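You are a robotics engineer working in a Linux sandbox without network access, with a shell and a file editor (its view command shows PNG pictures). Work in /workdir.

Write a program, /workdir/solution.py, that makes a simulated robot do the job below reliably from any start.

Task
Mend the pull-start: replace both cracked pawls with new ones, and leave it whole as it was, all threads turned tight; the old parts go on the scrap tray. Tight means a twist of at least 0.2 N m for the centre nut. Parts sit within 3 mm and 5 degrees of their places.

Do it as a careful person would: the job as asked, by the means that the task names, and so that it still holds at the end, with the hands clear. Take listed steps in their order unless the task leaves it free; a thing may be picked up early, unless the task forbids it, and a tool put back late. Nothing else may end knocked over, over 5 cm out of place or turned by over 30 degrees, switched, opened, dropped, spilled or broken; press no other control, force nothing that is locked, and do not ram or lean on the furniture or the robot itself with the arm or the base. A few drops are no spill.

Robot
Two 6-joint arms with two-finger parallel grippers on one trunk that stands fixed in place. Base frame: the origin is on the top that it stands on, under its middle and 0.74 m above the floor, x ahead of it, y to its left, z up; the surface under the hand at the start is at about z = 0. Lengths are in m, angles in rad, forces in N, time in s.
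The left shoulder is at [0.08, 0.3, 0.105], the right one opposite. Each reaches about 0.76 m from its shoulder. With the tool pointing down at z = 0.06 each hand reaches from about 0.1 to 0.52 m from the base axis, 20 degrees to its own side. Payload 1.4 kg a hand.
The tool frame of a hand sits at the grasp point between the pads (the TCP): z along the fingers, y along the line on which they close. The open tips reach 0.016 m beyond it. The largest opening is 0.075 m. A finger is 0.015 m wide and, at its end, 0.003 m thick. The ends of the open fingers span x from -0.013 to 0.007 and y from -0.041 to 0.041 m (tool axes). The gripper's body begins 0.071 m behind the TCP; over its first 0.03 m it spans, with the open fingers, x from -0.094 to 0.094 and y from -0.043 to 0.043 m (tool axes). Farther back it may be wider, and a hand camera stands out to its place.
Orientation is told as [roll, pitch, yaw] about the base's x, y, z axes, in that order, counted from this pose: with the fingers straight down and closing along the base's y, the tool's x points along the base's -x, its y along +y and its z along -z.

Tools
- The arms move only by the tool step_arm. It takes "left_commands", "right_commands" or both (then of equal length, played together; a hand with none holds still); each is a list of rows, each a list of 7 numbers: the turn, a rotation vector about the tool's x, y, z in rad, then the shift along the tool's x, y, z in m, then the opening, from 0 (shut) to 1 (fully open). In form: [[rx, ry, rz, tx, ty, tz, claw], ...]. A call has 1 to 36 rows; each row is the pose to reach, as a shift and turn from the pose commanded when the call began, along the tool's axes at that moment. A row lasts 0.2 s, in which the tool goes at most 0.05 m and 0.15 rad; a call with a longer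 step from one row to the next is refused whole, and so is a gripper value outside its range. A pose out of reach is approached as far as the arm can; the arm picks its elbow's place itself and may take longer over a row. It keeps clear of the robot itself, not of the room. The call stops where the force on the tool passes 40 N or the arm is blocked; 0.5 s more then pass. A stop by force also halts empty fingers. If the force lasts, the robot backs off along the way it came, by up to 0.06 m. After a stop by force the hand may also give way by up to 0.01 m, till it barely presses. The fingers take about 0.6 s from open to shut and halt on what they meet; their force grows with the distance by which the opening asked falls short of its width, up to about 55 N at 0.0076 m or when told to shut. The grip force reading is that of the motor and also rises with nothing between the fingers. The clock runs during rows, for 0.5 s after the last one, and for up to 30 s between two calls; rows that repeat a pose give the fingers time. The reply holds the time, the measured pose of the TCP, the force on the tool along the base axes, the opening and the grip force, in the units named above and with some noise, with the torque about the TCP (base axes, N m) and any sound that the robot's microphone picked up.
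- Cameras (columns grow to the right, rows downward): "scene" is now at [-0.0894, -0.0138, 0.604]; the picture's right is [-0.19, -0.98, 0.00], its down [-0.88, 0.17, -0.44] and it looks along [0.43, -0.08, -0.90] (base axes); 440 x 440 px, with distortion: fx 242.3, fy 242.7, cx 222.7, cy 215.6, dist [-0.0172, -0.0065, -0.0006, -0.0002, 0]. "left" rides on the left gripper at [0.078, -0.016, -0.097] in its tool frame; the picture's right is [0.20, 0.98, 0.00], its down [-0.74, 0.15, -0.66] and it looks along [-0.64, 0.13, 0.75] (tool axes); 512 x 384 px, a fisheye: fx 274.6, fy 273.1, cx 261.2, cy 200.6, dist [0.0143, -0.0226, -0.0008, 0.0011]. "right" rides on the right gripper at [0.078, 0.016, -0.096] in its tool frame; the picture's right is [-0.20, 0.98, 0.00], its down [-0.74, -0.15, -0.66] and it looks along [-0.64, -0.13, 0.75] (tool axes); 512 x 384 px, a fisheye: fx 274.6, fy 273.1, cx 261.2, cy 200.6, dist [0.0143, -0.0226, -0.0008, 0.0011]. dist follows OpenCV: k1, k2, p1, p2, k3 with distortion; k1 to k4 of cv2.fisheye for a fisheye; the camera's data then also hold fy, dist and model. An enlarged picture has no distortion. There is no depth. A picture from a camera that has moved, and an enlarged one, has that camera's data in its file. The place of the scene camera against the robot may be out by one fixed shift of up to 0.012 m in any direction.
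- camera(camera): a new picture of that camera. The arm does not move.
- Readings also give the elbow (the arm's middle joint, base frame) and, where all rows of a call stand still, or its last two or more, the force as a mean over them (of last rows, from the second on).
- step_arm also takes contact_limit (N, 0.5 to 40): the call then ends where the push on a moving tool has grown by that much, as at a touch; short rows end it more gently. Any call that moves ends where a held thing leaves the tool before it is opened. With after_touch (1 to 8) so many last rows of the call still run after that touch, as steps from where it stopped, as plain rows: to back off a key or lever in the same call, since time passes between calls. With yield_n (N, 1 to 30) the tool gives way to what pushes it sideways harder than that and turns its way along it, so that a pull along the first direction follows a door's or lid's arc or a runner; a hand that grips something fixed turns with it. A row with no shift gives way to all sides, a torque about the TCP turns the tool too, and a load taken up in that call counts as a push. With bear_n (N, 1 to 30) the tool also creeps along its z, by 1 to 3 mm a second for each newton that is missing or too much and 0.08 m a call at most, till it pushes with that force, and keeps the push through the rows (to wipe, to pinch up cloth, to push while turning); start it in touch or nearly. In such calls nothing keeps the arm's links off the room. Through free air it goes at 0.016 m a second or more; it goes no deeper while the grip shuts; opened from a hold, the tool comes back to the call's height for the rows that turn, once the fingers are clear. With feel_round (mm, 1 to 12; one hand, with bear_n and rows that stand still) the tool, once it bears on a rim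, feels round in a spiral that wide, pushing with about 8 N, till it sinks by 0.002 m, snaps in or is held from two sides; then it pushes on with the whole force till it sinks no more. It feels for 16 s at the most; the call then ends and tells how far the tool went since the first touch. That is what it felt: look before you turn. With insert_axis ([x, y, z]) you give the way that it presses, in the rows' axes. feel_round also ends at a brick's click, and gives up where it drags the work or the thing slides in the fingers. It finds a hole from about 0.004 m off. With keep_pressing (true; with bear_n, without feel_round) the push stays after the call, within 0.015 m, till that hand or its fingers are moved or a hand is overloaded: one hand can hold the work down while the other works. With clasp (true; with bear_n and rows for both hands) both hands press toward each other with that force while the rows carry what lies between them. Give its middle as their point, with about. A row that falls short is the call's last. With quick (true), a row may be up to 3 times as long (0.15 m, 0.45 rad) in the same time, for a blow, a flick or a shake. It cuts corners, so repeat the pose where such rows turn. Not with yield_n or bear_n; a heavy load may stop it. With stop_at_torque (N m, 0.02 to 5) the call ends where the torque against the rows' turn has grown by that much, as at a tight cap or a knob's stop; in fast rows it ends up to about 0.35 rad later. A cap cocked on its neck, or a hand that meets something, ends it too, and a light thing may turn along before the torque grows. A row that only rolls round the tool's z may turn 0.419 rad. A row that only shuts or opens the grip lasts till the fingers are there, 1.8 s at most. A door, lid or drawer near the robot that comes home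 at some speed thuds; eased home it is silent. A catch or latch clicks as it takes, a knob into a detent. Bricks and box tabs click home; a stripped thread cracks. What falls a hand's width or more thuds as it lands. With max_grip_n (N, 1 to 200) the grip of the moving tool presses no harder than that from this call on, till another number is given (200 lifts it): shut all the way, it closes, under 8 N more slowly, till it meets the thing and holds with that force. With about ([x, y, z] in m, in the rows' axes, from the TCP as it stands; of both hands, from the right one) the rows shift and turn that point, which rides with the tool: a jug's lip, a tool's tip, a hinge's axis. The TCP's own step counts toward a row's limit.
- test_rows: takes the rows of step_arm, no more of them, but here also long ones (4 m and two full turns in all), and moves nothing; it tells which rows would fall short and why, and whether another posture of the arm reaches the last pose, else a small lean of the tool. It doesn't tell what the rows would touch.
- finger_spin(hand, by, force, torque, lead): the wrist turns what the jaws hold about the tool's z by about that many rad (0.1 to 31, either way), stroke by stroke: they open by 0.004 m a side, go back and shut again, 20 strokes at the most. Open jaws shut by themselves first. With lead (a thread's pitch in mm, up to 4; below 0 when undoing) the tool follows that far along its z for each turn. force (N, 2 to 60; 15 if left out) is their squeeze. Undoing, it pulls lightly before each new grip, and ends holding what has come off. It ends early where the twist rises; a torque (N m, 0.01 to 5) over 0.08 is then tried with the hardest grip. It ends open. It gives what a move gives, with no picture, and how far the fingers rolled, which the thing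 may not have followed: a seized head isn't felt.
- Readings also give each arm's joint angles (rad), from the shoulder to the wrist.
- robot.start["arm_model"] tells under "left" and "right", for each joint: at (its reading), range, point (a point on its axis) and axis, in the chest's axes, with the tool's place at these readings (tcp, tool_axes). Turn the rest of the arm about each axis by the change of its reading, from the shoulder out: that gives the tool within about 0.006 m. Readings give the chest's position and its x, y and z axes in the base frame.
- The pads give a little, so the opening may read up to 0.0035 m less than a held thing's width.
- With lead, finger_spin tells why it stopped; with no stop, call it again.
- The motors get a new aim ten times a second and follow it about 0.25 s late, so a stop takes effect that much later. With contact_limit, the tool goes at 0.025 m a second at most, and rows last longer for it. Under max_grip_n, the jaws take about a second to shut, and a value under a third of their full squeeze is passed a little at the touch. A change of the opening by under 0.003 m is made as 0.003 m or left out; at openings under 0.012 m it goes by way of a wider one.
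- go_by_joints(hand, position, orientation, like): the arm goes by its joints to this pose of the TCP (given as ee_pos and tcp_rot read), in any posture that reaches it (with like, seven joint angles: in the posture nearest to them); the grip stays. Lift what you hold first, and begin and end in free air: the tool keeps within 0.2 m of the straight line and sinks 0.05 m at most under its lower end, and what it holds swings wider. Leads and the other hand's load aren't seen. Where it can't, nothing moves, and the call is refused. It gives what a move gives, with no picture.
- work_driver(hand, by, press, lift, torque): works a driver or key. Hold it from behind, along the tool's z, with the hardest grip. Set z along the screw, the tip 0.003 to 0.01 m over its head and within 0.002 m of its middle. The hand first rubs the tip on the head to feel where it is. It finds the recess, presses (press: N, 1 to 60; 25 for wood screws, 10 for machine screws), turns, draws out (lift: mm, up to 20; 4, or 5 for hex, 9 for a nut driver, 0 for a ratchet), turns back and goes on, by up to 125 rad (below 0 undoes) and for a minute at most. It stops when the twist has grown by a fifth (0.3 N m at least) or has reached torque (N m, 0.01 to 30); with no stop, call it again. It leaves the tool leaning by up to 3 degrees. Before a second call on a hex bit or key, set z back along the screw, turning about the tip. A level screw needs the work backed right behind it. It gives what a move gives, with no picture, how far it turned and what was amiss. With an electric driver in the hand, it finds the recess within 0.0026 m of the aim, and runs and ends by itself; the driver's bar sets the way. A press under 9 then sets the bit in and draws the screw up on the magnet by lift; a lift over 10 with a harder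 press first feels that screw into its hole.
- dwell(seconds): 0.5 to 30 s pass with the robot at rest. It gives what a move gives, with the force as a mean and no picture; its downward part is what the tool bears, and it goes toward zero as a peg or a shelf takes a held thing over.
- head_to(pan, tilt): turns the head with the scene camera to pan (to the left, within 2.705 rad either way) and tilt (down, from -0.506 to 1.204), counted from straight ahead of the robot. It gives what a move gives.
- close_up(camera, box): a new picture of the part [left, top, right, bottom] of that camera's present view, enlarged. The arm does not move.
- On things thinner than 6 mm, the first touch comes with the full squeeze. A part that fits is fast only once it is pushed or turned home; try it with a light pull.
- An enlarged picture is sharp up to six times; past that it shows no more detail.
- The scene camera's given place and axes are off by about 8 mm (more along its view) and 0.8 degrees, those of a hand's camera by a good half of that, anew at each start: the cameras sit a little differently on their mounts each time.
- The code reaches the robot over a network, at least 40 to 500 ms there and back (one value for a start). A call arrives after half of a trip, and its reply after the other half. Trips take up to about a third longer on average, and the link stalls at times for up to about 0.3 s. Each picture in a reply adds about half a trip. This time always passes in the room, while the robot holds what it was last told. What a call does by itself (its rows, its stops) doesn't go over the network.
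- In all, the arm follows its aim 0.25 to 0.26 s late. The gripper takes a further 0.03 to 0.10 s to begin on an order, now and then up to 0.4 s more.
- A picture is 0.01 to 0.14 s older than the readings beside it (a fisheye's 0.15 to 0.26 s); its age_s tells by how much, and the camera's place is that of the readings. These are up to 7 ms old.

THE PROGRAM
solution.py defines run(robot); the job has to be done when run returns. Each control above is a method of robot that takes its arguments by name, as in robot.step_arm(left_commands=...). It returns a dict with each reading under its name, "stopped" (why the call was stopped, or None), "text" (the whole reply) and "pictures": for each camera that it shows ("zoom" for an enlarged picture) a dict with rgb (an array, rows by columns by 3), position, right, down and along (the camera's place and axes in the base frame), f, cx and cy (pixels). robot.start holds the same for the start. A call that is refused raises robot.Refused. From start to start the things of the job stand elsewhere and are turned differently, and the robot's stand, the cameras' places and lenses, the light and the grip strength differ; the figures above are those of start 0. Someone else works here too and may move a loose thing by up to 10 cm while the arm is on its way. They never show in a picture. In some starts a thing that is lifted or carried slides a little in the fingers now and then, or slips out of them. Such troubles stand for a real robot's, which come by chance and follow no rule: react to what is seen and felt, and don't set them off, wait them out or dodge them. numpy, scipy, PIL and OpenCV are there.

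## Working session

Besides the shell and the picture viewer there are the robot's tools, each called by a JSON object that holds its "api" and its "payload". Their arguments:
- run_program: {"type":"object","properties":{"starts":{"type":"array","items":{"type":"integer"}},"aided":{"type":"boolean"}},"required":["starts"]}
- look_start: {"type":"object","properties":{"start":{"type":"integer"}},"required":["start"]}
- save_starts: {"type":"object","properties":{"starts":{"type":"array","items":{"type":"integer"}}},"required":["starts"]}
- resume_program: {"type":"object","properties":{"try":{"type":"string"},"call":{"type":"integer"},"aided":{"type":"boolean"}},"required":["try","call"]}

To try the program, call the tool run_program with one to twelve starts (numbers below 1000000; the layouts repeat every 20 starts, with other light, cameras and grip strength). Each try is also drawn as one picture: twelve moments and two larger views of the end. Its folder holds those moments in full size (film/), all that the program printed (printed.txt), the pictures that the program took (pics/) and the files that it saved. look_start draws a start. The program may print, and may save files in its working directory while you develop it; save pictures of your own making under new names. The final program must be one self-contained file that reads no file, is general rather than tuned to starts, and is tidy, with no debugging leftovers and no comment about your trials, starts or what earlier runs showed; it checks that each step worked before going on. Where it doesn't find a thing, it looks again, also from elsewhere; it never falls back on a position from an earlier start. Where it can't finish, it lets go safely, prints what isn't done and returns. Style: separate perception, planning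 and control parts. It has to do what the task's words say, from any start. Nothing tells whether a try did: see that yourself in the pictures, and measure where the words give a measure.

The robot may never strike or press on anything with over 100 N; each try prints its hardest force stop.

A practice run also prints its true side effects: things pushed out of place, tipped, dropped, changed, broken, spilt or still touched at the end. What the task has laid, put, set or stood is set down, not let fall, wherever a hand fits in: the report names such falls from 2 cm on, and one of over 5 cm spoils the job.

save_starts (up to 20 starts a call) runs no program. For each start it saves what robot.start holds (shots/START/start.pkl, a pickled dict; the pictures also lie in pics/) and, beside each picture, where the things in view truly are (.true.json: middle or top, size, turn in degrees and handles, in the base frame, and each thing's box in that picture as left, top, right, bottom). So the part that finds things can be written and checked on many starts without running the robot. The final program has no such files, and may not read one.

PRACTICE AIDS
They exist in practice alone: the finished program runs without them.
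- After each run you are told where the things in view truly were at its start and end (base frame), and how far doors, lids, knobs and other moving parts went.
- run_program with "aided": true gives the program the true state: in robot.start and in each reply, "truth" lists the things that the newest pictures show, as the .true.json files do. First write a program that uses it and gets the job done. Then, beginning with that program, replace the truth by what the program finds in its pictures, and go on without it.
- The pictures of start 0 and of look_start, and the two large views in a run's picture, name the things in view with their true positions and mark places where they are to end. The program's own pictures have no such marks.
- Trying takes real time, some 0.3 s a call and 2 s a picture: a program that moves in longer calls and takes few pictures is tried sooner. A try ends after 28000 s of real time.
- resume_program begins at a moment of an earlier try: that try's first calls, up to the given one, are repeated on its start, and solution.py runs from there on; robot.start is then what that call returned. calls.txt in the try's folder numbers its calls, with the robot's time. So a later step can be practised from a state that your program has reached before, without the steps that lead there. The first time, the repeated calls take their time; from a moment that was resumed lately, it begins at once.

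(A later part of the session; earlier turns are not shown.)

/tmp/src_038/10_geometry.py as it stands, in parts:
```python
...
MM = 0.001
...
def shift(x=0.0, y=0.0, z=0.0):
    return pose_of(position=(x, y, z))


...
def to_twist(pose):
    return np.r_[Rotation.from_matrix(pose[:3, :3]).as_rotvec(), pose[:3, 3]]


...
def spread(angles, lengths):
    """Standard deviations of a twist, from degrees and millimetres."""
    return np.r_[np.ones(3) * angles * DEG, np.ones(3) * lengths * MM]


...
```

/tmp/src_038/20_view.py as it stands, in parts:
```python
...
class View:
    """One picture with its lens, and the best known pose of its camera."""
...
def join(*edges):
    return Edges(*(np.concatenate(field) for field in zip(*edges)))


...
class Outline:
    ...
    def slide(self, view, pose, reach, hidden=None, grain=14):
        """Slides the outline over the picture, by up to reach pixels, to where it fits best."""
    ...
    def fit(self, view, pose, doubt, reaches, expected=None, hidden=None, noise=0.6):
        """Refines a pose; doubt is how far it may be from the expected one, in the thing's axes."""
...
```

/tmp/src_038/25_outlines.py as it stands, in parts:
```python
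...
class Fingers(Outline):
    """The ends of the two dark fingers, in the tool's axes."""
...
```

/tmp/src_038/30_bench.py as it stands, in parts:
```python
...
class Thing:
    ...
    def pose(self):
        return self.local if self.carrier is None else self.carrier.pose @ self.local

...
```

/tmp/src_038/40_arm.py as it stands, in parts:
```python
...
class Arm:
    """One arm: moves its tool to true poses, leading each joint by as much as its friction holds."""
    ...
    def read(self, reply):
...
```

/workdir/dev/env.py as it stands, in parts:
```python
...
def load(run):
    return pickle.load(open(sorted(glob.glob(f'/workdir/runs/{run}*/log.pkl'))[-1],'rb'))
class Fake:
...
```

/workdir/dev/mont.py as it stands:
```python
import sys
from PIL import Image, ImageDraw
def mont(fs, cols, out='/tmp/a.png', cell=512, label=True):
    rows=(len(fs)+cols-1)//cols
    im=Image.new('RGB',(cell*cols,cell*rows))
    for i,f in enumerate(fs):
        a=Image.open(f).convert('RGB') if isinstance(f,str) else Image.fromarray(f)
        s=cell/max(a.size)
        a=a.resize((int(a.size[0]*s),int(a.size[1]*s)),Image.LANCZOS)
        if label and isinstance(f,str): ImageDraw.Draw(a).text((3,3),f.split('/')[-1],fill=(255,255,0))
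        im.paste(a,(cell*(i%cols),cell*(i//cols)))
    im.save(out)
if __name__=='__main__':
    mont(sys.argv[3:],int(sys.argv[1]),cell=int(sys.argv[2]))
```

View /tmp/f2.png

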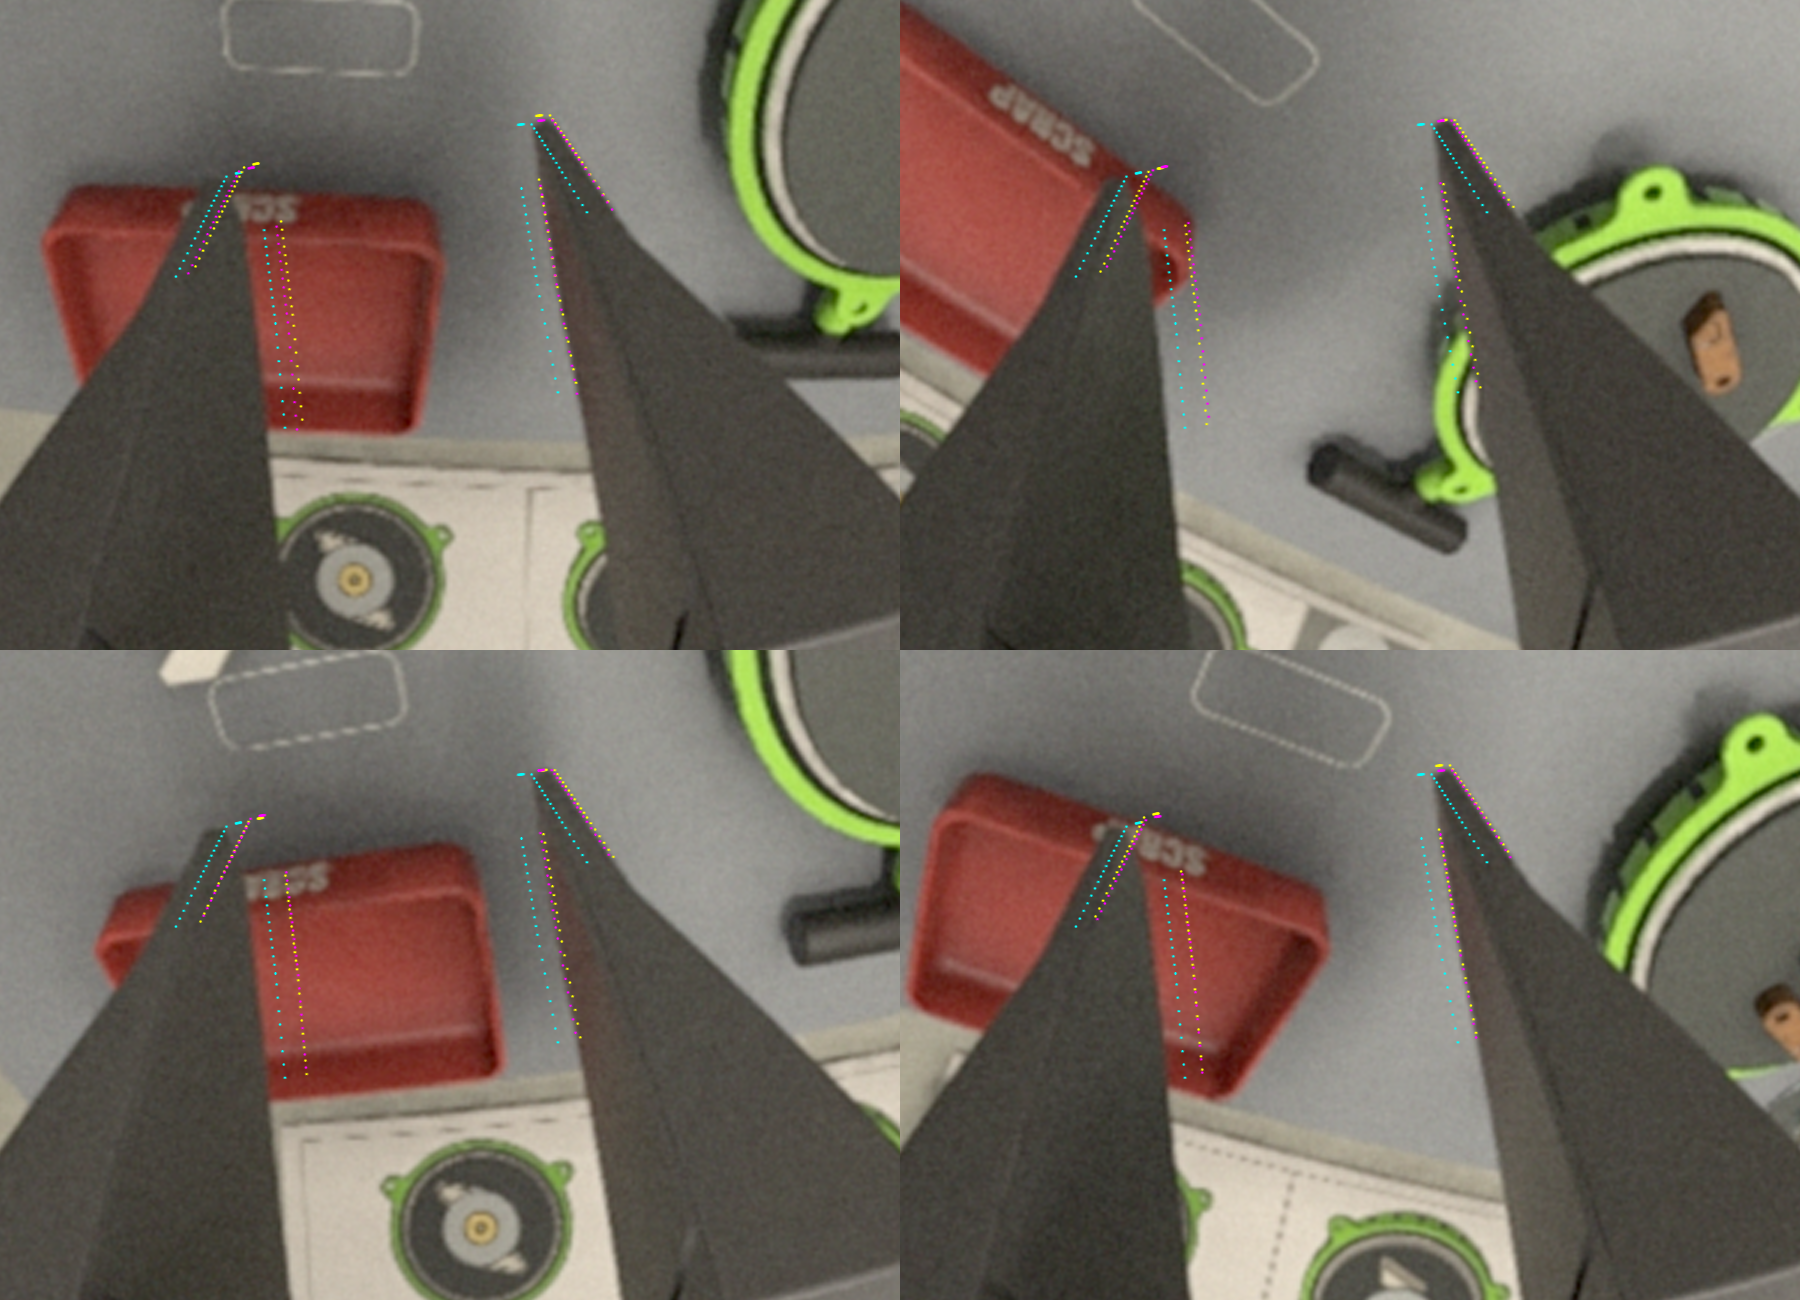

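```bash
cd /workdir && cat > /tmp/ff2.py <<'E'
exec(open('/workdir/dev/env.py').read())
import json,re
from PIL import Image
def pic(f):
    d=json.load(open(f[:-4]+'.json')); d['rgb']=np.array(Image.open(f).convert('RGB')); return View(d)
def new(v,op,reach=22):
    F=Fingers(op)
    starts=[F.slide(v,shift(*d*MM*v.pose[:3,2]),reach) for d in (0,-8,8,-16,16,-24,24)]
    fits=[F.fit(v,s,spread(0.3,8),(6,4,3,2),np.eye(4)) for s in starts]
    return fits
st=pickle.load(open('/workdir/shots/918353/start.pkl','rb'))
arm=Arm(Fake(st),'right')
for n in (0,142,146,150,154):
    v=pic(f'/workdir/runs/040_start918353/pics/{n}_right.png') if n else View(st['pictures']['right']); v.pose=arm.told_mount
    t=time.process_time(); fits=new(v,0.045 if n else arm.opening); b=max(fits,key=lambda f:f.support)
    print(n,[round(f.support,2) for f in fits],dm(to_twist(b.pose)),'along view',round(b.pose[:3,3]@v.pose[:3,2]/MM,1),round(time.process_time()-t,2))
D=[]
for f in sorted(glob.glob('/workdir/shots/*/start.pkl')):
    st=pickle.load(open(f,'rb'))
    for side in ('left','right'):
        arm=Arm(Fake(st),side); v=View(st['pictures'][side]); v.pose=arm.told_mount
        fits=new(v,arm.opening); b=max(fits,key=lambda f:f.support)
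        D.append((b.pose[:3,3]@v.pose[:3,:3]/MM).tolist()+[b.support,fits[0].support])
D=np.array(D); print(len(D),'std',D.std(0).round(2),'max',np.abs(D).max(0).round(1)); print(np.sort(D[:,2]).round(0)); print(np.sort(D[:,3])[:10].round(2),np.sort(D[:,4])[:10].round(2))
E
python3 /tmp/ff2.py; grep -E "^fingers.* 0\.(47|51|52)$" -A2 runs/0[23]*/notes.txt
```

```text
0 [np.float64(0.5), np.float64(0.5), np.float64(0.5), np.float64(0.99), np.float64(0.5), np.float64(0.99), np.float64(0.51)] [  0.02  -0.07  -0.16   9.72   1.93 -15.16] along view -17.9 0.09
142 [np.float64(0.6), np.float64(0.6), np.float64(0.53), np.float64(0.96), np.float64(0.53), np.float64(0.96), np.float64(0.54)] [  0.21   0.15  -0.16   9.57   1.98 -15.05] along view -17.8 0.09
146 [np.float64(0.5), np.float64(0.75), np.float64(0.5), np.float64(0.76), np.float64(0.49), np.float64(0.76), np.float64(0.49)] [  0.15  -0.    -0.19   9.41   1.93 -14.91] along view -17.6 0.09
150 [np.float64(0.52), np.float64(0.91), np.float64(0.55), np.float64(0.91), np.float64(0.55), np.float64(0.91), np.float64(0.49)] [  0.22   0.01  -0.23   9.63   1.95 -15.06] along view -17.8 0.09
154 [np.float64(0.52), np.float64(0.99), np.float64(0.65), np.float64(0.99), np.float64(0.65), np.float64(0.99), np.float64(0.5)] [  0.21   0.07  -0.15   9.5    1.98 -15.03] along view -17.7 0.08
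50 std [2.89 2.65 5.77 0.06 0.15] max [ 7.6  6.3 17.9  1.   1. ]
[-18. -11. -10. -10. -10.  -7.  -5.  -5.  -5.  -5.  -4.  -4.  -4.  -4.  -3.  -3.  -3.  -3.  -2.  -2.  -2.  -1.  -1.  -1.  -1.  -1.  -0.  -0.  -0.  -0.   1.   2.   2.   2.   3.   3.   3.   3.   4.   5.   5.   6.   6.
   6.   7.   7.   7.   8.  10.  11.]
[0.7  0.77 0.84 0.84 0.9  0.9  0.91 0.91 0.91 0.92] [0.41 0.5  0.5  0.52 0.7  0.76 0.84 0.84 0.9  0.9 ]
runs/033_start324/notes.txt:fingers right [-0.11  0.02  0.08  6.28  6.26 -4.21] 0.51
runs/033_start324/notes.txt-survey [-0.11 -0.01 -0.29] False
runs/033_start324/notes.txt:fingers right [-0.1   0.02  0.07  5.86  6.34 -3.65] 0.47
runs/033_start324/notes.txt-survey [-0.12 -0.01 -0.28] False
runs/033_start324/notes.txt:fingers right [-0.12 -0.06  0.44  1.48  7.3   3.96] 0.52
runs/033_start324/notes.txt-survey [-0.11 -0.04 -0.33] False
runs/033_start324/notes.txt-fingers right [ -0.04   0.27   0.07  10.01   5.51 -10.46] 0.91
```

```bash
cd /workdir && python3 - <<'E'
import glob,re,json
from PIL import Image, ImageDraw
for run in ('040_start604204','040_start918347'):
    calls=[l.split() for l in open(f'runs/{run}/calls.txt') if l[0].isdigit()]
    pics=sorted(glob.glob(f'runs/{run}/pics/*.png'),key=lambda f:int(f.split('/')[-1].split('_')[0]))
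    print(run,len(calls),len(pics))
    print(''.join({'scene':'S','left':'L','right':'R','zoom':'z'}[f[:-4].split('_')[-1]] for f in pics))
    z=[f for f in pics if 'zoom' in f]
    cols=16; W=Image.new('RGB',(cols*110,(len(z)+cols-1)//cols*110))
    for i,f in enumerate(z):
        im=Image.open(f).convert('RGB').resize((110,110)); ImageDraw.Draw(im).text((2,2),f.split('/')[-1][:3],fill=(255,255,0)); W.paste(im,(i%cols*110,i//cols*110))
    W.save(f'/tmp/z_{run[-6:]}.png')
E
```

```text
040_start604204 695 231
SLRSzSzSzzzSzLzLLLLLzLzLzLzLzLzLzLzLzLzLzLLzLzLLzLzLLzSzRzRRRRRzRzRRzRzRzRRzRzLzLzRzRzLzLzLzRzRzLzLzLzLzLzLzLzLzLzLzLzLzLzLzSzSzSzzzzzzzzLzLLzLzLzLzRzRzLzLzLzSzSzSzzzLzLzLzLzLzLzLzLzLzLLzLzLzLzLzLzLzLzLzLzLzLzLzLzLzLzLzSzRRLzLzLzSz
040_start918347 622 290
SLRSzSzSzzzSzLzLLLLLzLzLzLzLzLzLzLzLzLzLzLzLLzLzLLzLzLLzLzLLzLzLzLLzLzLzLzLzSzRzRRRRRzLzLzLzLzLzLzLzLzLzLzLzLzLzLzSzSzSzzzzzzzzzzzzSzSzSzzzzzzzzzzzzRzRzRzRzRzSzSzSzzzzzzzzzzzzSzSzSzzzzzzzzzzzzSzSzSzzzzzzzzzzzzSzSzSzzzzzzzzzzzzRzRzRzRzRzRzLzLzLzLzLzLzLzLzLzLzLzLzLzLzLzLzSzRRLzLzLzLzLzLzLzSz
```

View /tmp/z_604204.png

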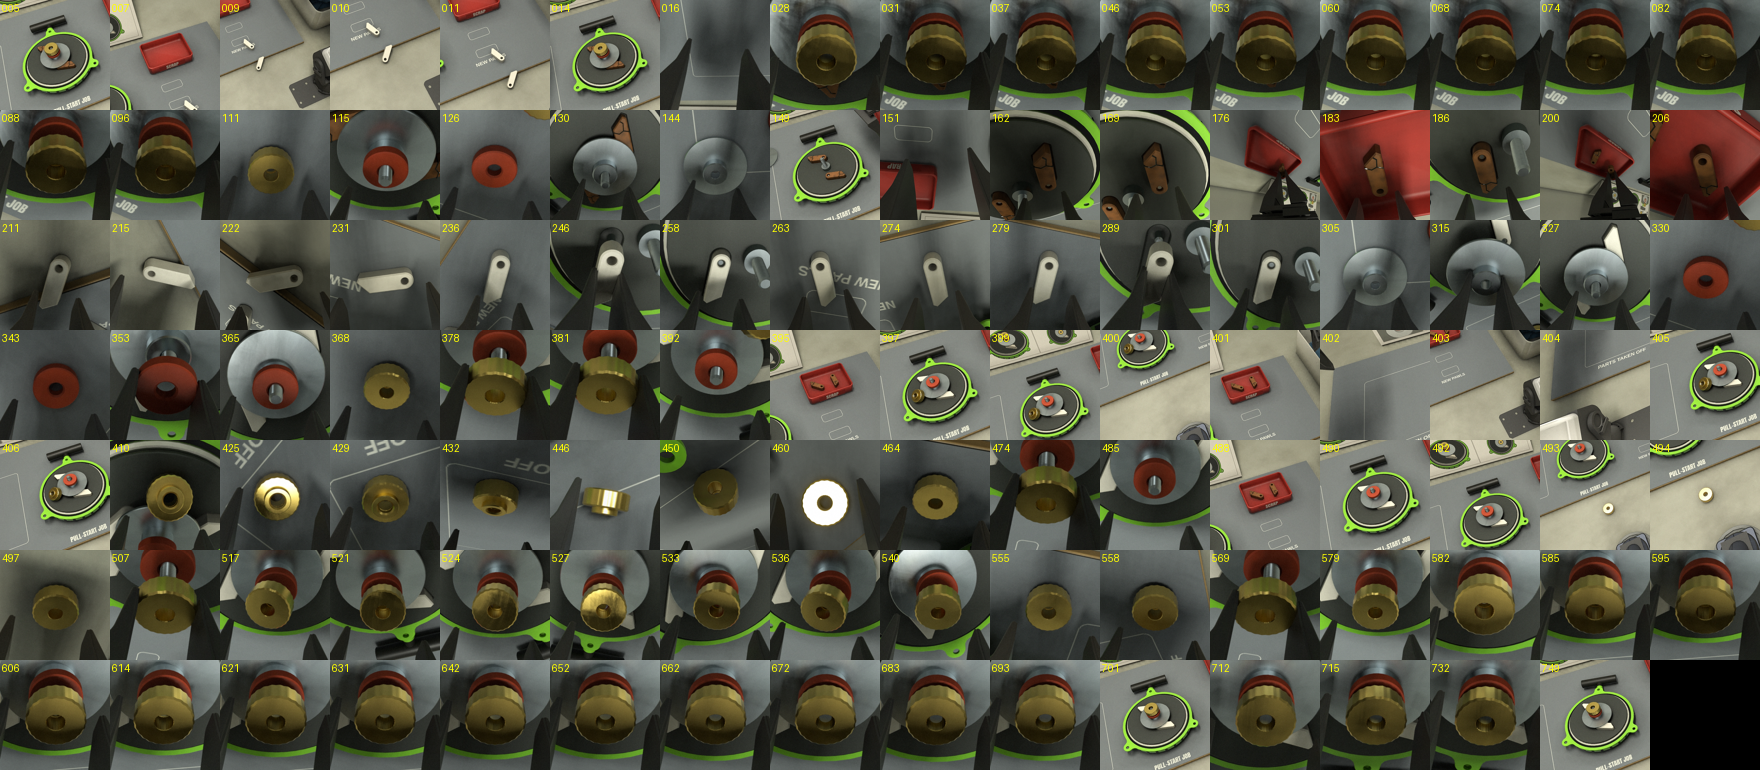

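View /tmp/z_918347.png

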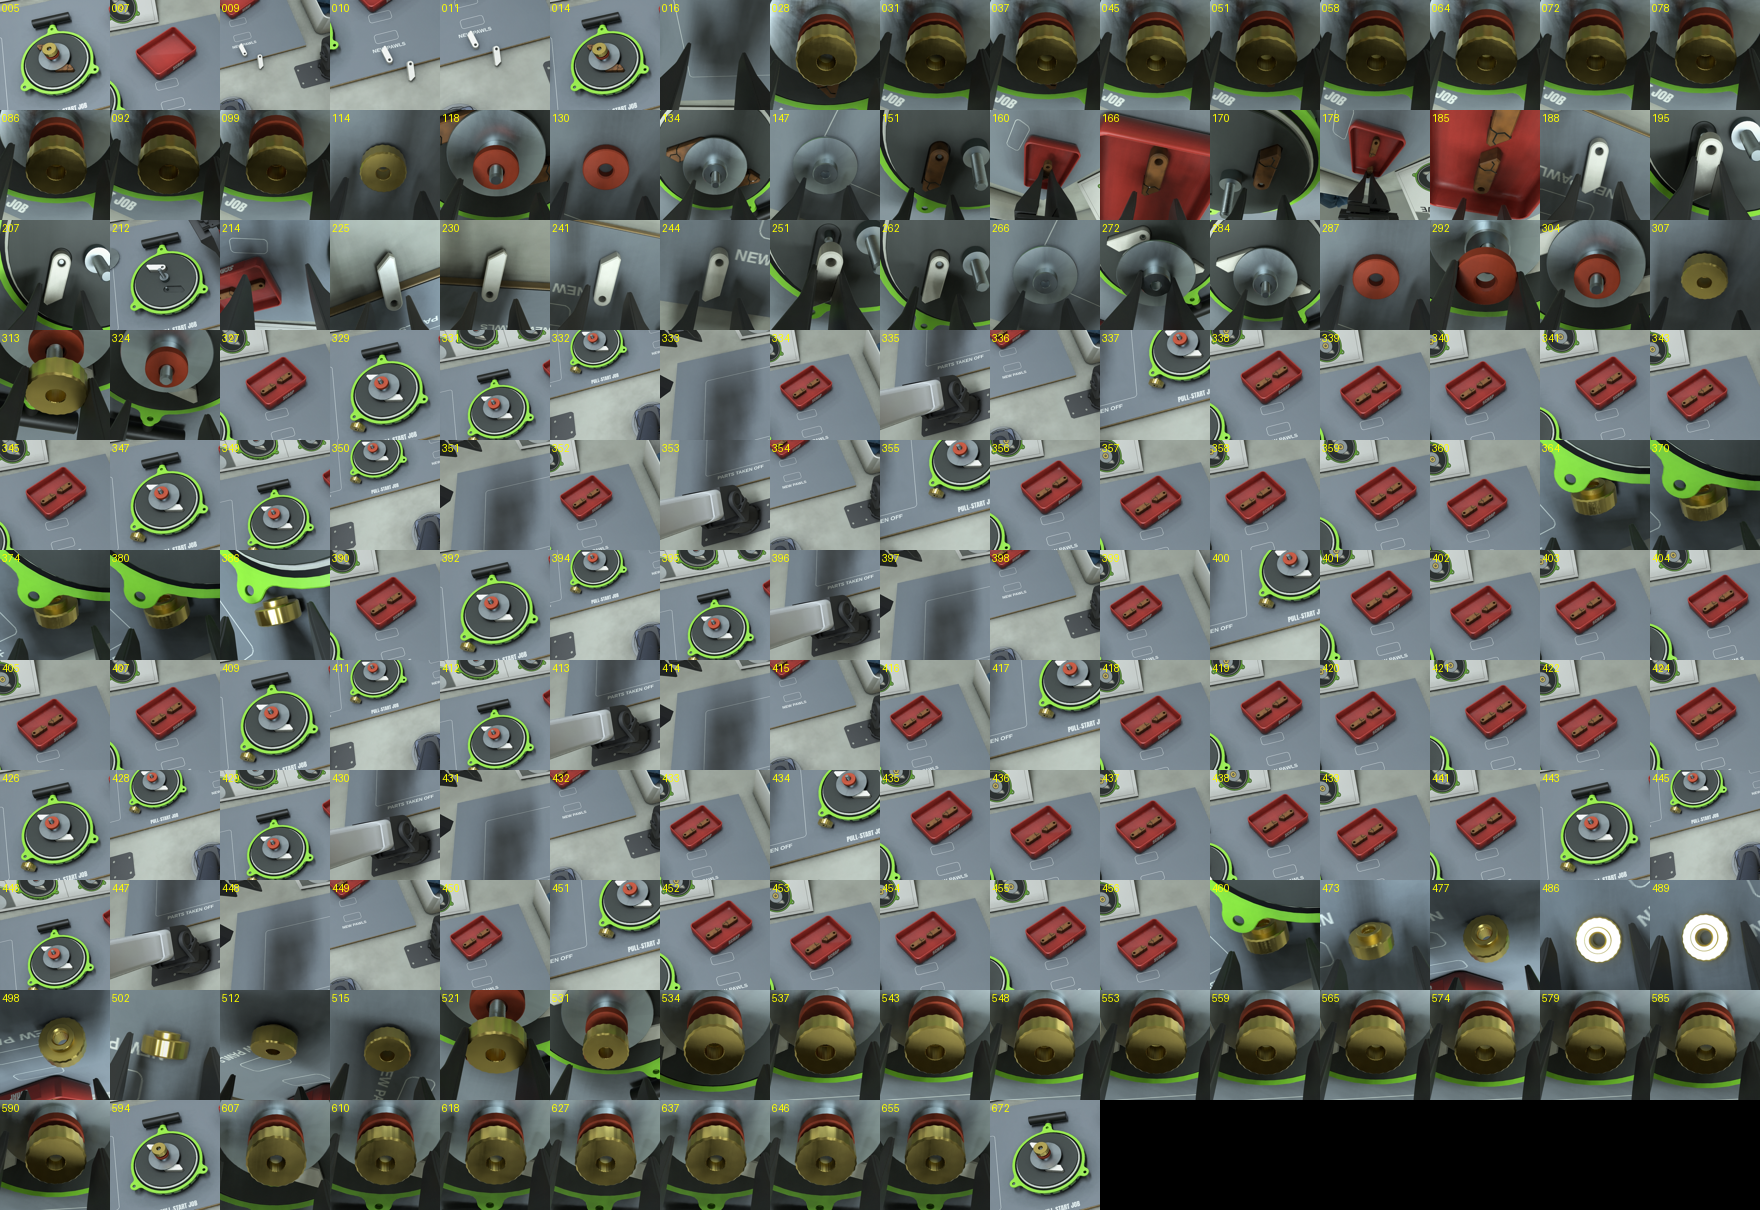

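```bash
cd /workdir && sed -n 140,335p src/70_handler.py; sed -n '/^NUT = /,/^LOOSE_ON/p' src/*.py
```

```text
        bench = self.bench
        for hand in sorted(self.hands, key=lambda hand: apart(hand.arm.foot, near)):
            for roll in (-70 * DEG, 70 * DEG):
                tool = flat(*near[:2, 3], 0.115, hand.arm.bearing(near) + roll) @ POINTING_DOWN
                if self.planner.ease(hand, tool, FULL_OPENING, bench.terrain(2 * MM)) > -0.15:
                    self.use(hand)
                    self.travel(hand, tool, FULL_OPENING)
                    hand.look()
                    yield from hand.scan(bench, kind, [levelled(near, kind.core)], 0.08, known)

    def persist(self, action, tries):
        """Repeats an action till it tells that it is done, getting over what goes wrong on the way."""
        lost, reason = None, "it did not succeed"
        for _ in range(tries):
            try:
                if lost is not None:
                    self.find_again(lost)
                    lost = None
                if action():
                    return
            except Lost as trouble:
                lost, reason = trouble.thing, trouble
                note("LOST", lost.kind.name if hasattr(lost, "kind") else "housing")  # DEV
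            except Hindered as trouble:
                reason = trouble
                note("HINDERED", trouble)  # DEV
        raise Trouble(f"after several tries, {reason}")

    # -- Moving parts

    def bring(self, part, destination):
        """Moves a part, leg by leg, till it is seen to lie at its destination."""
        def one_leg():
            if isinstance(part.carrier, Arm):
                self.deliver(self.at_work, part, destination)
            elif not destination.holds(part):
                leg = self.planner.leg(part, destination, self.at_work)
                note("leg", part.kind.name, leg.hand.name, round(leg.ease, 2), leg.final, dm(to_twist(leg.grip @ POINTING_DOWN))[:3], dm(to_twist(leg.stop))[2:])  # DEV
                if self.take(part, leg):
                    self.deliver(leg.hand, part, destination, None if leg.final else leg.stop)
            return not isinstance(part.carrier, Arm) and destination.holds(part)
        self.persist(one_leg, 24)

    def take(self, part, leg):
        """Picks a part up; false if it lies otherwise than was planned for, or is missed."""
        hand, arm = leg.hand, leg.hand.arm
        self.use(hand)
        planned = self.planner.lying(part)
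        part.missed.append(planned @ leg.grip)         # stands against this grip unless it comes off
        self.travel(hand, withdrawn(planned @ leg.grip, HOVER), leg.width + PLAY)
        hand.locate(part)
        pose, part.width = self.planner.lying(part), leg.width
        if np.abs(to_twist(inverse(planned) @ pose) / spread(8, 8)).max() > 1:
            del part.missed[-1]
            return False
        goal = pose @ leg.grip
        route = arm.route(withdrawn(goal, 0.6 * HOVER), 0.5)
        if not arm.follow(route + arm.route(goal, 0.3, route[-1])) or arm.pose[2, 3] > goal[2, 3] + 4 * MM:
            self.let_go(hand, part)
            return False
        arm.home_in(goal, 1.2 * MM)
        arm.set_opening(0, max_grip_n=self.GRIP_FORCE)
        on_housing = part.carrier is self.bench.housing
        self.bench.housing.touched |= on_housing
        note("grip", part.kind.name, round(arm.opening / MM, 1), dm(to_twist(inverse(arm.pose) @ goal)))  # DEV
        if not -3.5 * MM < arm.opening - leg.width < 1.5 * MM:
            self.let_go(hand, part)
            return False
        part.missed = []
        self.hold(part, leg)
        if on_housing:
            self.lift_off(hand, part)
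        return True

    def lift_off(self, hand, part):
        """Lifts a part so high that it clears its pin or the stud, however far it slides in the fingers."""
        arm, top = hand.arm, STUD_TOP if self.bench.on_stud(part.middle) else PIN_TOP
        lowest = min(lowest_corner(part.kind, part.pose)[2] - 4 * MM, carry(arm.pose, UP * TIP)[2] - part.kind.height)
        arm.follow(arm.route(raised(arm.pose, max(top + 3 * MM - lowest, 5 * MM)), 0.15), free=False)
        self.check_hold(hand)
        hand.look()

    @staticmethod
    def hold(part, leg):
        """Notes that the pads have centred the part between them and squared it up."""
        arm, core = leg.hand.arm, part.kind.core
        local = inverse(arm.pose) @ part.pose
        squared = turn_between(local[:3, :3] @ leg.grip[:3, 1], ACROSS) @ pose_of(local[:3, :3])
        part.local, part.carrier = shift(*carry(local, core) * [1, 0, 1]) @ squared @ shift(*-core), arm

    def let_go(self, hand, part):
        arm = hand.arm
        arm.set_opening(part.width + PLAY)
        arm.move(withdrawn(arm.pose, HOVER), pace=0.4)

    def release(self, hand, part):
        """Lets go of a part that rests on something, and looks at how it lies."""
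        if tilt_of(part.pose) > 60 * DEG:      # will not fall upright
            self.bench.put(part, part.pose)
        else:
            self.bench.put_down(part)
        self.let_go(hand, part)
        hand.locate(part)

    def deliver(self, hand, part, destination, relay=None):
        """Sets a held part down at the relay pose or its destination, or failing that nearby."""
        if relay is None and isinstance(destination, Seat):
            done = self.seat(hand, part, destination)
        elif relay is None:
            done = self.set_down(hand, part, lambda: destination.poses(part), destination.carrier)
        else:
            done = self.set_down(hand, part, lambda: [relay])
        if not done:
            self.set_aside(hand, part)

    def set_aside(self, hand, part):
        """Sets a held part down on a free spot nearby, level if that is in reach, or else right where it is."""
        for spot in islice(Clearing(self.bench, part.middle).spots(part), 8):
            as_held = pose_of(part.pose[:3, :3], spot[:3, 3])
            as_held = raised(as_held, BOARD_TOP - lowest_corner(part.kind, as_held)[2])
            for poses in ([spot @ turn(UP * yaw) for yaw in TURN[::10]], [as_held]):
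                if self.set_down(hand, part, lambda: poses):
                    return
        lowest = lowest_corner(part.kind, part.pose)
        hand.arm.lower(raised(hand.arm.pose, self.bench.floor(lowest)[0] - lowest[2]))
        self.release(hand, part)

    def set_down(self, hand, part, poses, tray=None):
        """Lowers a held part onto one of the poses and lets go; false if none is reached or free."""
        arm = hand.arm
        goal = self.planner.release_pose(hand, part, poses())
        if goal is not None and tray is not None:
            self.travel(hand, raised(goal @ inverse(part.local), HOVER + 3 * MM))
            hand.locate(tray)
            goal = self.planner.release_pose(hand, part, poses())
        if goal is None:
            return False
        tool = goal @ inverse(part.local)
        self.travel(hand, raised(tool, HOVER + 3 * MM))
        rest = arm.lower(raised(tool, -1.5 * MM))
        note("down", part.kind.name, round(rest / MM, 1), arm.force)  # DEV
        self.check_hold(hand)
        if rest > 11 * MM:             # has met something that is not on the map
            arm.move(raised(tool, rest + HOVER))
            self.stand_back()
            self.survey_tray()
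            self.travel(hand, raised(tool, rest + HOVER))
            return False
        self.release(hand, part)
        return True

    def seat(self, hand, part, seat):
        """Threads a held part onto its pin or the stud; false if it has to be gripped anew."""
        arm = hand.arm
        for offset in np.array([(0, 0), (1, 0), (-1, 0), (0, 1), (0, -1)]) * 1.3 * MM:
            if not self.line_up(hand, part, seat):
                return False
            heading = yaw_of(arm.pose @ POINTING_DOWN)
            tool = shift(*carry(turn(UP * heading), (*offset, 0))) @ seat.pose @ inverse(part.local)
            entry = seat.post_top - seat.pose[2, 3]
            arm.home_in(raised(tool, entry + 3 * MM), 0.4 * MM)
            self.bench.housing.touched = True
            stages = [entry - 9 * MM, -2.5 * MM] if entry > 9 * MM else [-2.5 * MM]
            went_on = all(arm.lower(raised(tool, height), 0.1) < 5.5 * MM for height in stages)
            note("seated", part.kind.name, went_on, dm(to_twist(inverse(arm.pose) @ tool)), arm.force)  # DEV
            self.check_hold(hand)
            if went_on:
                self.release(hand, part)
                return True
            arm.move(raised(tool, entry + 6 * MM), pace=0.2)
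        return False

    def line_up(self, hand, part, seat):
        """Holds the part over its seat and measures both; false if the part sits badly in the fingers."""
        for _ in range(3):
            if self.planner.release_pose(hand, part, [seat.pose]) is None:
                return False
            above = raised(seat.pose, seat.post_top + 7 * MM - seat.pose[2, 3])
            self.travel(hand, above @ inverse(part.local))
            if not hand.look():
                raise Lost(self.bench.housing)
            if not hand.measure_held(part):
                return False
            miss = inverse(seat.pose) @ part.pose
            if apart(miss, np.eye(4)) < 4 * MM and tilt_of(miss) < 3 * DEG:
                return True
        return False


def withdrawn(tool, distance):
    """The tool's pose when it has risen by this much, as steeply as it can along its pads."""
    return shift(*distance * unit(UP - tool[2, 1] * tool[:3, 1])) @ tool


def parking_pose(arm):
    return arm.foot @ shift(0.25, 0, 0.21) @ POINTING_DOWN @ turn([0, -30 * DEG, 0])
NUT = Kind("nut", Prism(disc(14), 4, 14, 0.6, 0, "brass", lambda g, b: g > 0.62 and b < 0.7 * g, 0.8, shiny=True),
           [ring(8, 0), ring(4.2, 14)], 28, 3.5)
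TRAY = Kind("scrap tray", Prism(TRAY_CONTOUR, 3, 25.5, 1.5, 180 * DEG, "ruddy", lambda g, b: g < 0.6, 2, taper=3))


# ---------------------------------------------------------------------------------------------
# Perception: what is known about the bench
# ---------------------------------------------------------------------------------------------

TRAY_FLOOR = 2 * MM
PITCH = 1.25 * MM
# Where the parts sit, in the housing's axes.
PAWL_SEATS = [turn(UP * angle) @ flat(25 * MM, 0, REEL_TOP, 75 * DEG) @ shift(*-PAWL_HOLE)
              for angle in (np.pi, 0)]
RETAINER_SEAT, WASHER_SEAT, NUT_SEAT = (shift(z=height * MM) for height in (53, 65, 72))
THREAD_START = shift(z=79.5 * MM)
LOOSE_ON_STUD = {RETAINER.name: RETAINER_SEAT, WASHER.name: WASHER_SEAT, NUT.name: THREAD_START}
```

```bash
cd /workdir && python3 - <<'E'
from PIL import Image, ImageDraw
L=[('604204',n) for n in (378,381,474,507,517,569,579)]+[('918347',n) for n in (313,521,531)]
W=Image.new('RGB',(5*384,2*384))
for i,(r,n) in enumerate(L):
    im=Image.open(f'runs/040_start{r}/pics/{n}_zoom.png').convert('RGB').resize((384,384)).point(lambda v:255*(v/255)**0.7); ImageDraw.Draw(im).text((2,2),f'{r} {n}',fill=(255,255,0)); W.paste(im,(i%5*384,i//5*384))
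W.save('/tmp/f3.png')
E
grep -n "" runs/040_start604204/calls.txt | sed -n 330,362p | cut -d: -f2- | tr '\n' ';'; echo; ls runs/040_start604204/pics | grep png | awk -F_ '$1>360 && $1<395' | tr '\n' ' '; head -3 runs/040_start604204/calls.txt
```

```text
330 533.6 s step_arm;331 535.0 s step_arm;332 536.4 s step_arm;333 537.7 s step_arm;334 539.1 s step_arm;335 542.8 s step_arm;336 542.8 s camera;337 542.9 s close_up;338 544.4 s step_arm;339 544.5 s camera;340 544.6 s close_up;341 546.0 s step_arm;342 547.4 s step_arm;343 548.8 s step_arm;344 550.2 s step_arm;345 551.5 s step_arm;346 553.1 s step_arm;347 554.3 s step_arm;348 555.9 s step_arm;349 555.9 s camera;350 556.2 s close_up;351 563.6 s step_arm;352 563.6 s camera;353 563.8 s close_up;354 563.9 s camera;355 564.0 s close_up;356 564.1 s camera;357 564.2 s close_up;358 564.4 s close_up;359 564.6 s close_up;360 564.7 s close_up;361 564.9 s close_up;362 565.0 s close_up;
364_left.png 365_zoom.png 367_left.png 368_zoom.png 377_left.png 378_zoom.png 380_left.png 381_zoom.png 391_left.png 392_zoom.png 394_scene.png 1 2.6 s step_arm
2 5.2 s step_arm
3 5.3 s camera
```

View /tmp/f3.png

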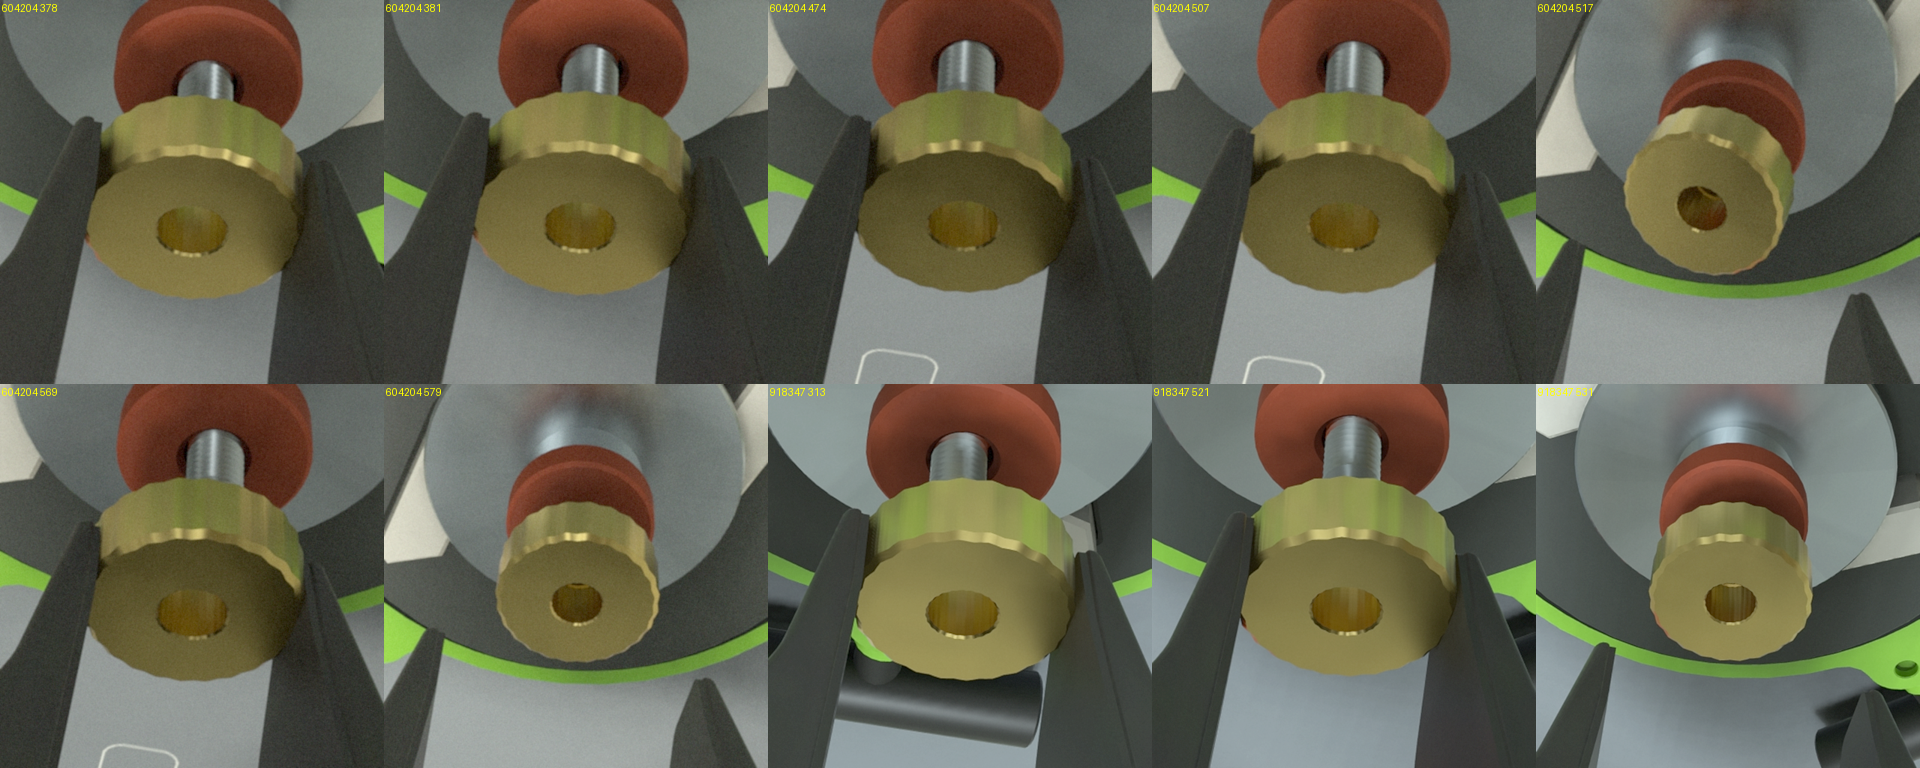

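```bash
cd /workdir; cat dev/devhead.py; cat dev/story.py; for f in runs/03[1-7]*/notes.txt runs/02*/notes.txt; do grep -H -B1 "^seated nut" $f | tr '\n' ' ' | sed 's/runs\/[0-9]*_start[0-9]*\/notes.txt[-:]//2g; s/runs\///; s/\/notes.txt.//'; echo; done | grep -v '^$' | cut -c1-250 | head -90
```

```text
import pickle, time
np.set_printoptions(precision=2, suppress=True, linewidth=220)
LOG = []
def record(kind, **fields):
    LOG.append(dict(kind=kind, **fields))
def note(*words):
    LOG.append(dict(kind="note", text=" ".join(str(w) for w in words)))
def dm(twist):
    return np.asarray(twist) / spread(1, 1)
def dump(robot):
    pickle.dump(dict(log=LOG, start=dict(robot.start)), open("log.pkl", "wb"))
    open("notes.txt", "w").write("\n".join(e["text"] for e in LOG if e["kind"] == "note") + "\n")
def pack(view):
    return dict(rgb=view.rgb.astype(np.uint8), f=view.focal[0], fy=view.focal[1], cx=view.centre[0] + 0.5, cy=view.centre[1] + 0.5, model=view.model,
                dist=view.dist, right=view.told_pose[:3, 0], down=view.told_pose[:3, 1], along=view.told_pose[:3, 2], position=view.told_pose[:3, 3], pose=view.pose.copy())
def unpack(p):
    view = View(p); view.pose = p["pose"].copy(); return view

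import io, base64, zlib
RESUME = None
STOP_AFTER = 99
SKIP = ()
class Counting:
    def __init__(self, robot, calls=0):
        self._robot, self.calls, self.start, self.Refused, self.t = robot, calls, robot.start, robot.Refused, 0
    def __getattr__(self, name):
        method = getattr(self._robot, name)
        def call(**options):
            self.calls += 1
            try:
                reply = method(**options)
            except self.Refused as e:
                note("REFUSED", name, str(e)[:300]); raise
            self.t = reply.get("time_s", self.t)
            extra = [l[:200] for l in reply.get("text", "").split("\n") if l and not l.startswith(("left", "right", "chest", "head", "time", "stops so far", "stopped in"))]
            if name == "step_arm" and (extra or reply.get("stopped")): note("TEXT", self.calls, reply.get("stopped"), extra)
            if "truth" in reply: record("truth", call=self.calls, truth=reply["truth"])
            return reply
        return call
def snapshot(job):
    names = {id(v): k for k, v in globals().items() if isinstance(v, (type, tuple, Kind)) and k.isidentifier()}
    class P(pickle.Pickler):
        def persistent_id(self, o):
            if isinstance(o, Counting): return "robot"
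            if isinstance(o, View) or (isinstance(o, dict) and "text" in o): return "none"
            if id(o) in names and (isinstance(o, Kind) or isinstance(o, type) and o.__module__ == Kind.__module__): return "g:" + names[id(o)]
    f = io.BytesIO(); P(f, 2).dump(job); return base64.b85encode(zlib.compress(f.getvalue())).decode()
def restore(text, robot):
    class U(pickle.Unpickler):
        def persistent_load(self, p): return robot if p == "robot" else None if p == "none" else globals()[p[2:]]
    return U(io.BytesIO(zlib.decompress(base64.b85decode(text)))).load()
def resumed(job, robot):
    return (job, 0) if RESUME is None else (restore(RESUME[1], robot), RESUME[0])
def skip(job, number, first, name):
    if number < first or number > STOP_AFTER or number in SKIP: return True
    robot = job.head.robot
    note("== STEP", number, name, "call", robot.calls, "t", robot.t, time.strftime("%H:%M:%S"))
    try: record("snapshot", number=number, call=robot.calls, state=snapshot(job))
    except Exception as e: note("no snapshot", repr(e))
    dump(robot)
    return False
"""story.py RUN FROM TO [names]: notes interleaved with the truth of some things."""
exec(open('/workdir/dev/env.py').read())
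L=load(sys.argv[1])['log']; a,b=int(sys.argv[2]),int(sys.argv[3]); names=sys.argv[4:]; step=-1; last={}
for e in L:
    if e['kind']=='note':
        t=e['text']
        if t.startswith('== STEP'): step=int(t.split()[2])
        if a<=step<=b and not t.startswith(('rim','fingers','      merits','   floor','   home','   spin','   lower')): print(t[:140])
    if e['kind']=='truth' and a<=step<=b:
        for t in e['truth']:
            if any(t['name'].endswith(n) for n in names):
                s=np.r_[np.array(t['centre'])*1000,t['yaw']*(t['name']=='pull-start'),t.get('tilt') or 0]
                if t['name'] not in last or np.abs(s-last[t['name']]).max()>3: last[t['name']]=s; print('        TRUE',e['call'],t['name'],s)
031_start300   lower 1.3 [ 1.6 -1.6  1.7] seated nut True [-0.15  0.04 -0.23  0.46  0.29 -1.25] [ 1.6 -1.6  1.7] 
031_start302   lower 1.9 [ 0.3 -0.1  1.3] seated nut True [ 0.04  0.07 -0.1   0.25  0.08 -0.67] [ 0.3 -0.1  1.3] 
031_start305   lower 1.6 [ 1.4 -1.7  0.2] seated nut True [ 0.05  0.21  0.09  0.02 -0.9  -0.95] [ 1.4 -1.7  0.2] 
031_start307   lower 1.2 [ 1.6 -1.5  0.8] seated nut True [-0.31  0.35  0.08 -0.16  0.17 -1.29] [ 1.6 -1.5  0.8] 
031_start309   lower 2.4 [ 2.3 -0.5  3. ] seated nut True [-0.54  0.3  -0.05  0.46  0.95 -0.13] [ 2.3 -0.5  3. ] 
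031_start311   lower 1.2 [-1.4  0.1 -1. ] seated nut True [ 0.02 -0.01  0.01 -0.53  0.17 -1.2 ] [-1.4  0.1 -1. ] 
031_start316   lower 1.3 [ 0.  -1.   0.9] seated nut True [-0.08  0.22  0.03  0.88  0.25 -1.33] [ 0.  -1.   0.9] 
031_start317   lower 1.3 [ 0.3 -0.6  0.7] seated nut True [ 0.09  0.5   0.14  0.08  0.01 -1.23] [ 0.3 -0.6  0.7] 
033_start303   lower 1.6 [0.5 1.2 1. ] seated nut True [-0.04 -0.05  0.08 -0.59  0.15 -0.78] [0.5 1.2 1. ] 
033_start321   lower 1.6 [-1.5  0.3 -1.1] seated nut True [ 0.07  0.09 -0.08  0.29 -0.12 -1.01] [-1.5  0.3 -1.1] 
033_start324   lower 1.9 [-0.8 -0.7  1. ] seated nut True [-0.08 -0.1  -0.05 -0.24  0.22 -0.57] [-0.8 -0.7  1. ] 
033_start328   lower 2.4 [ 2.2 -1.4  3.2] seated nut True [-0.06  0.05  0.01  0.3   0.72 -0.1 ] [ 2.2 -1.4  3.2] 
033_start330   lower 4.1 [-0.1  0.5  2.1] seated nut True [ 0.39  0.37 -0.18  1.47 -1.66  1.41] [-0.1  0.5  2.1] --    lower 1.3 [ 0.5 -0.2  1.1] seated nut True [-0.24 -0.14  0.25 -0.17 -0.25 -1.18] [ 0.5 -0.2  1.1] 
033_start333   lower 1.5 [0.9 0.5 0.5] seated nut True [ 0.01  0.1  -0.03  0.16 -0.32 -1.05] [0.9 0.5 0.5] 
033_start335   lower 1.2 [-0.1  0.3  0.5] seated nut True [-0.01  0.03 -0.07 -0.11  0.24 -1.26] [-0.1  0.3  0.5] 
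033_start338   lower 4.3 [ 0.4 -0.4  2.6] seated nut True [-0.12  0.29 -0.06  2.6   0.85  1.4 ] [ 0.4 -0.4  2.6] --    lower 1.6 [-0.1  1.  -1.5] seated nut True [ 0.12  0.16  0.1   0.15  0.25 -0.92] [-0.1  1.  -1.5] 
034_start340   lower 1.3 [ 0.3 -0.4  0.5] seated nut True [ 0.23  0.01  0.01  0.22 -0.05 -1.2 ] [ 0.3 -0.4  0.5] 
034_start343   lower 0.8 [ 1.7 -1.4 -0.1] seated nut True [ 0.02  0.12 -0.1   0.23  0.25 -1.77] [ 1.7 -1.4 -0.1] 
034_start349   lower 1.5 [ 0.7 -1.4 -0.3] seated nut True [ 0.    0.34  0.04  1.94 -0.81 -1.28] [ 0.7 -1.4 -0.3] 
034_start358   lower 1.6 [-0.5  0.1  0.7] seated nut True [ 0.01 -0.04 -0.05 -0.37 -0.03 -0.85] [-0.5  0.1  0.7] 
023_start222   lower 1.4 [ 0.  -1.4  1.6] seated nut True [-0.07  0.1   0.14  0.22 -0.43 -1.15] [ 0.  -1.4  1.6] 
023_start231   lower 1.7 [ 1.8 -0.7  2.3] seated nut True [ 0.23 -0.09  0.13 -0.23  1.01 -0.78] [ 1.8 -0.7  2.3] 
023_start234   lower 0.5 [0.6 0.5 0.5] seated nut True [-0.08  0.13 -0.35 -0.62  0.58 -1.9 ] [0.6 0.5 0.5] 
023_start239   lower 1.2 [-0.5 -0.2 -0.2] seated nut True [ 0.23 -0.03  0.02  0.13  0.26 -1.31] [-0.5 -0.2 -0.2] 
027_start5415   lower 1.8 [ 0.4 -0.4  0.8] seated nut True [-0.32 -0.17  0.13 -0.35  1.31 -0.63] [ 0.4 -0.4  0.8] 
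029_start5415   lower 2.0 [0.1 0.4 0.4] seated nut True [-0.09 -0.27  0.01 -0.43 -0.61 -0.42] [0.1 0.4 0.4] 
```

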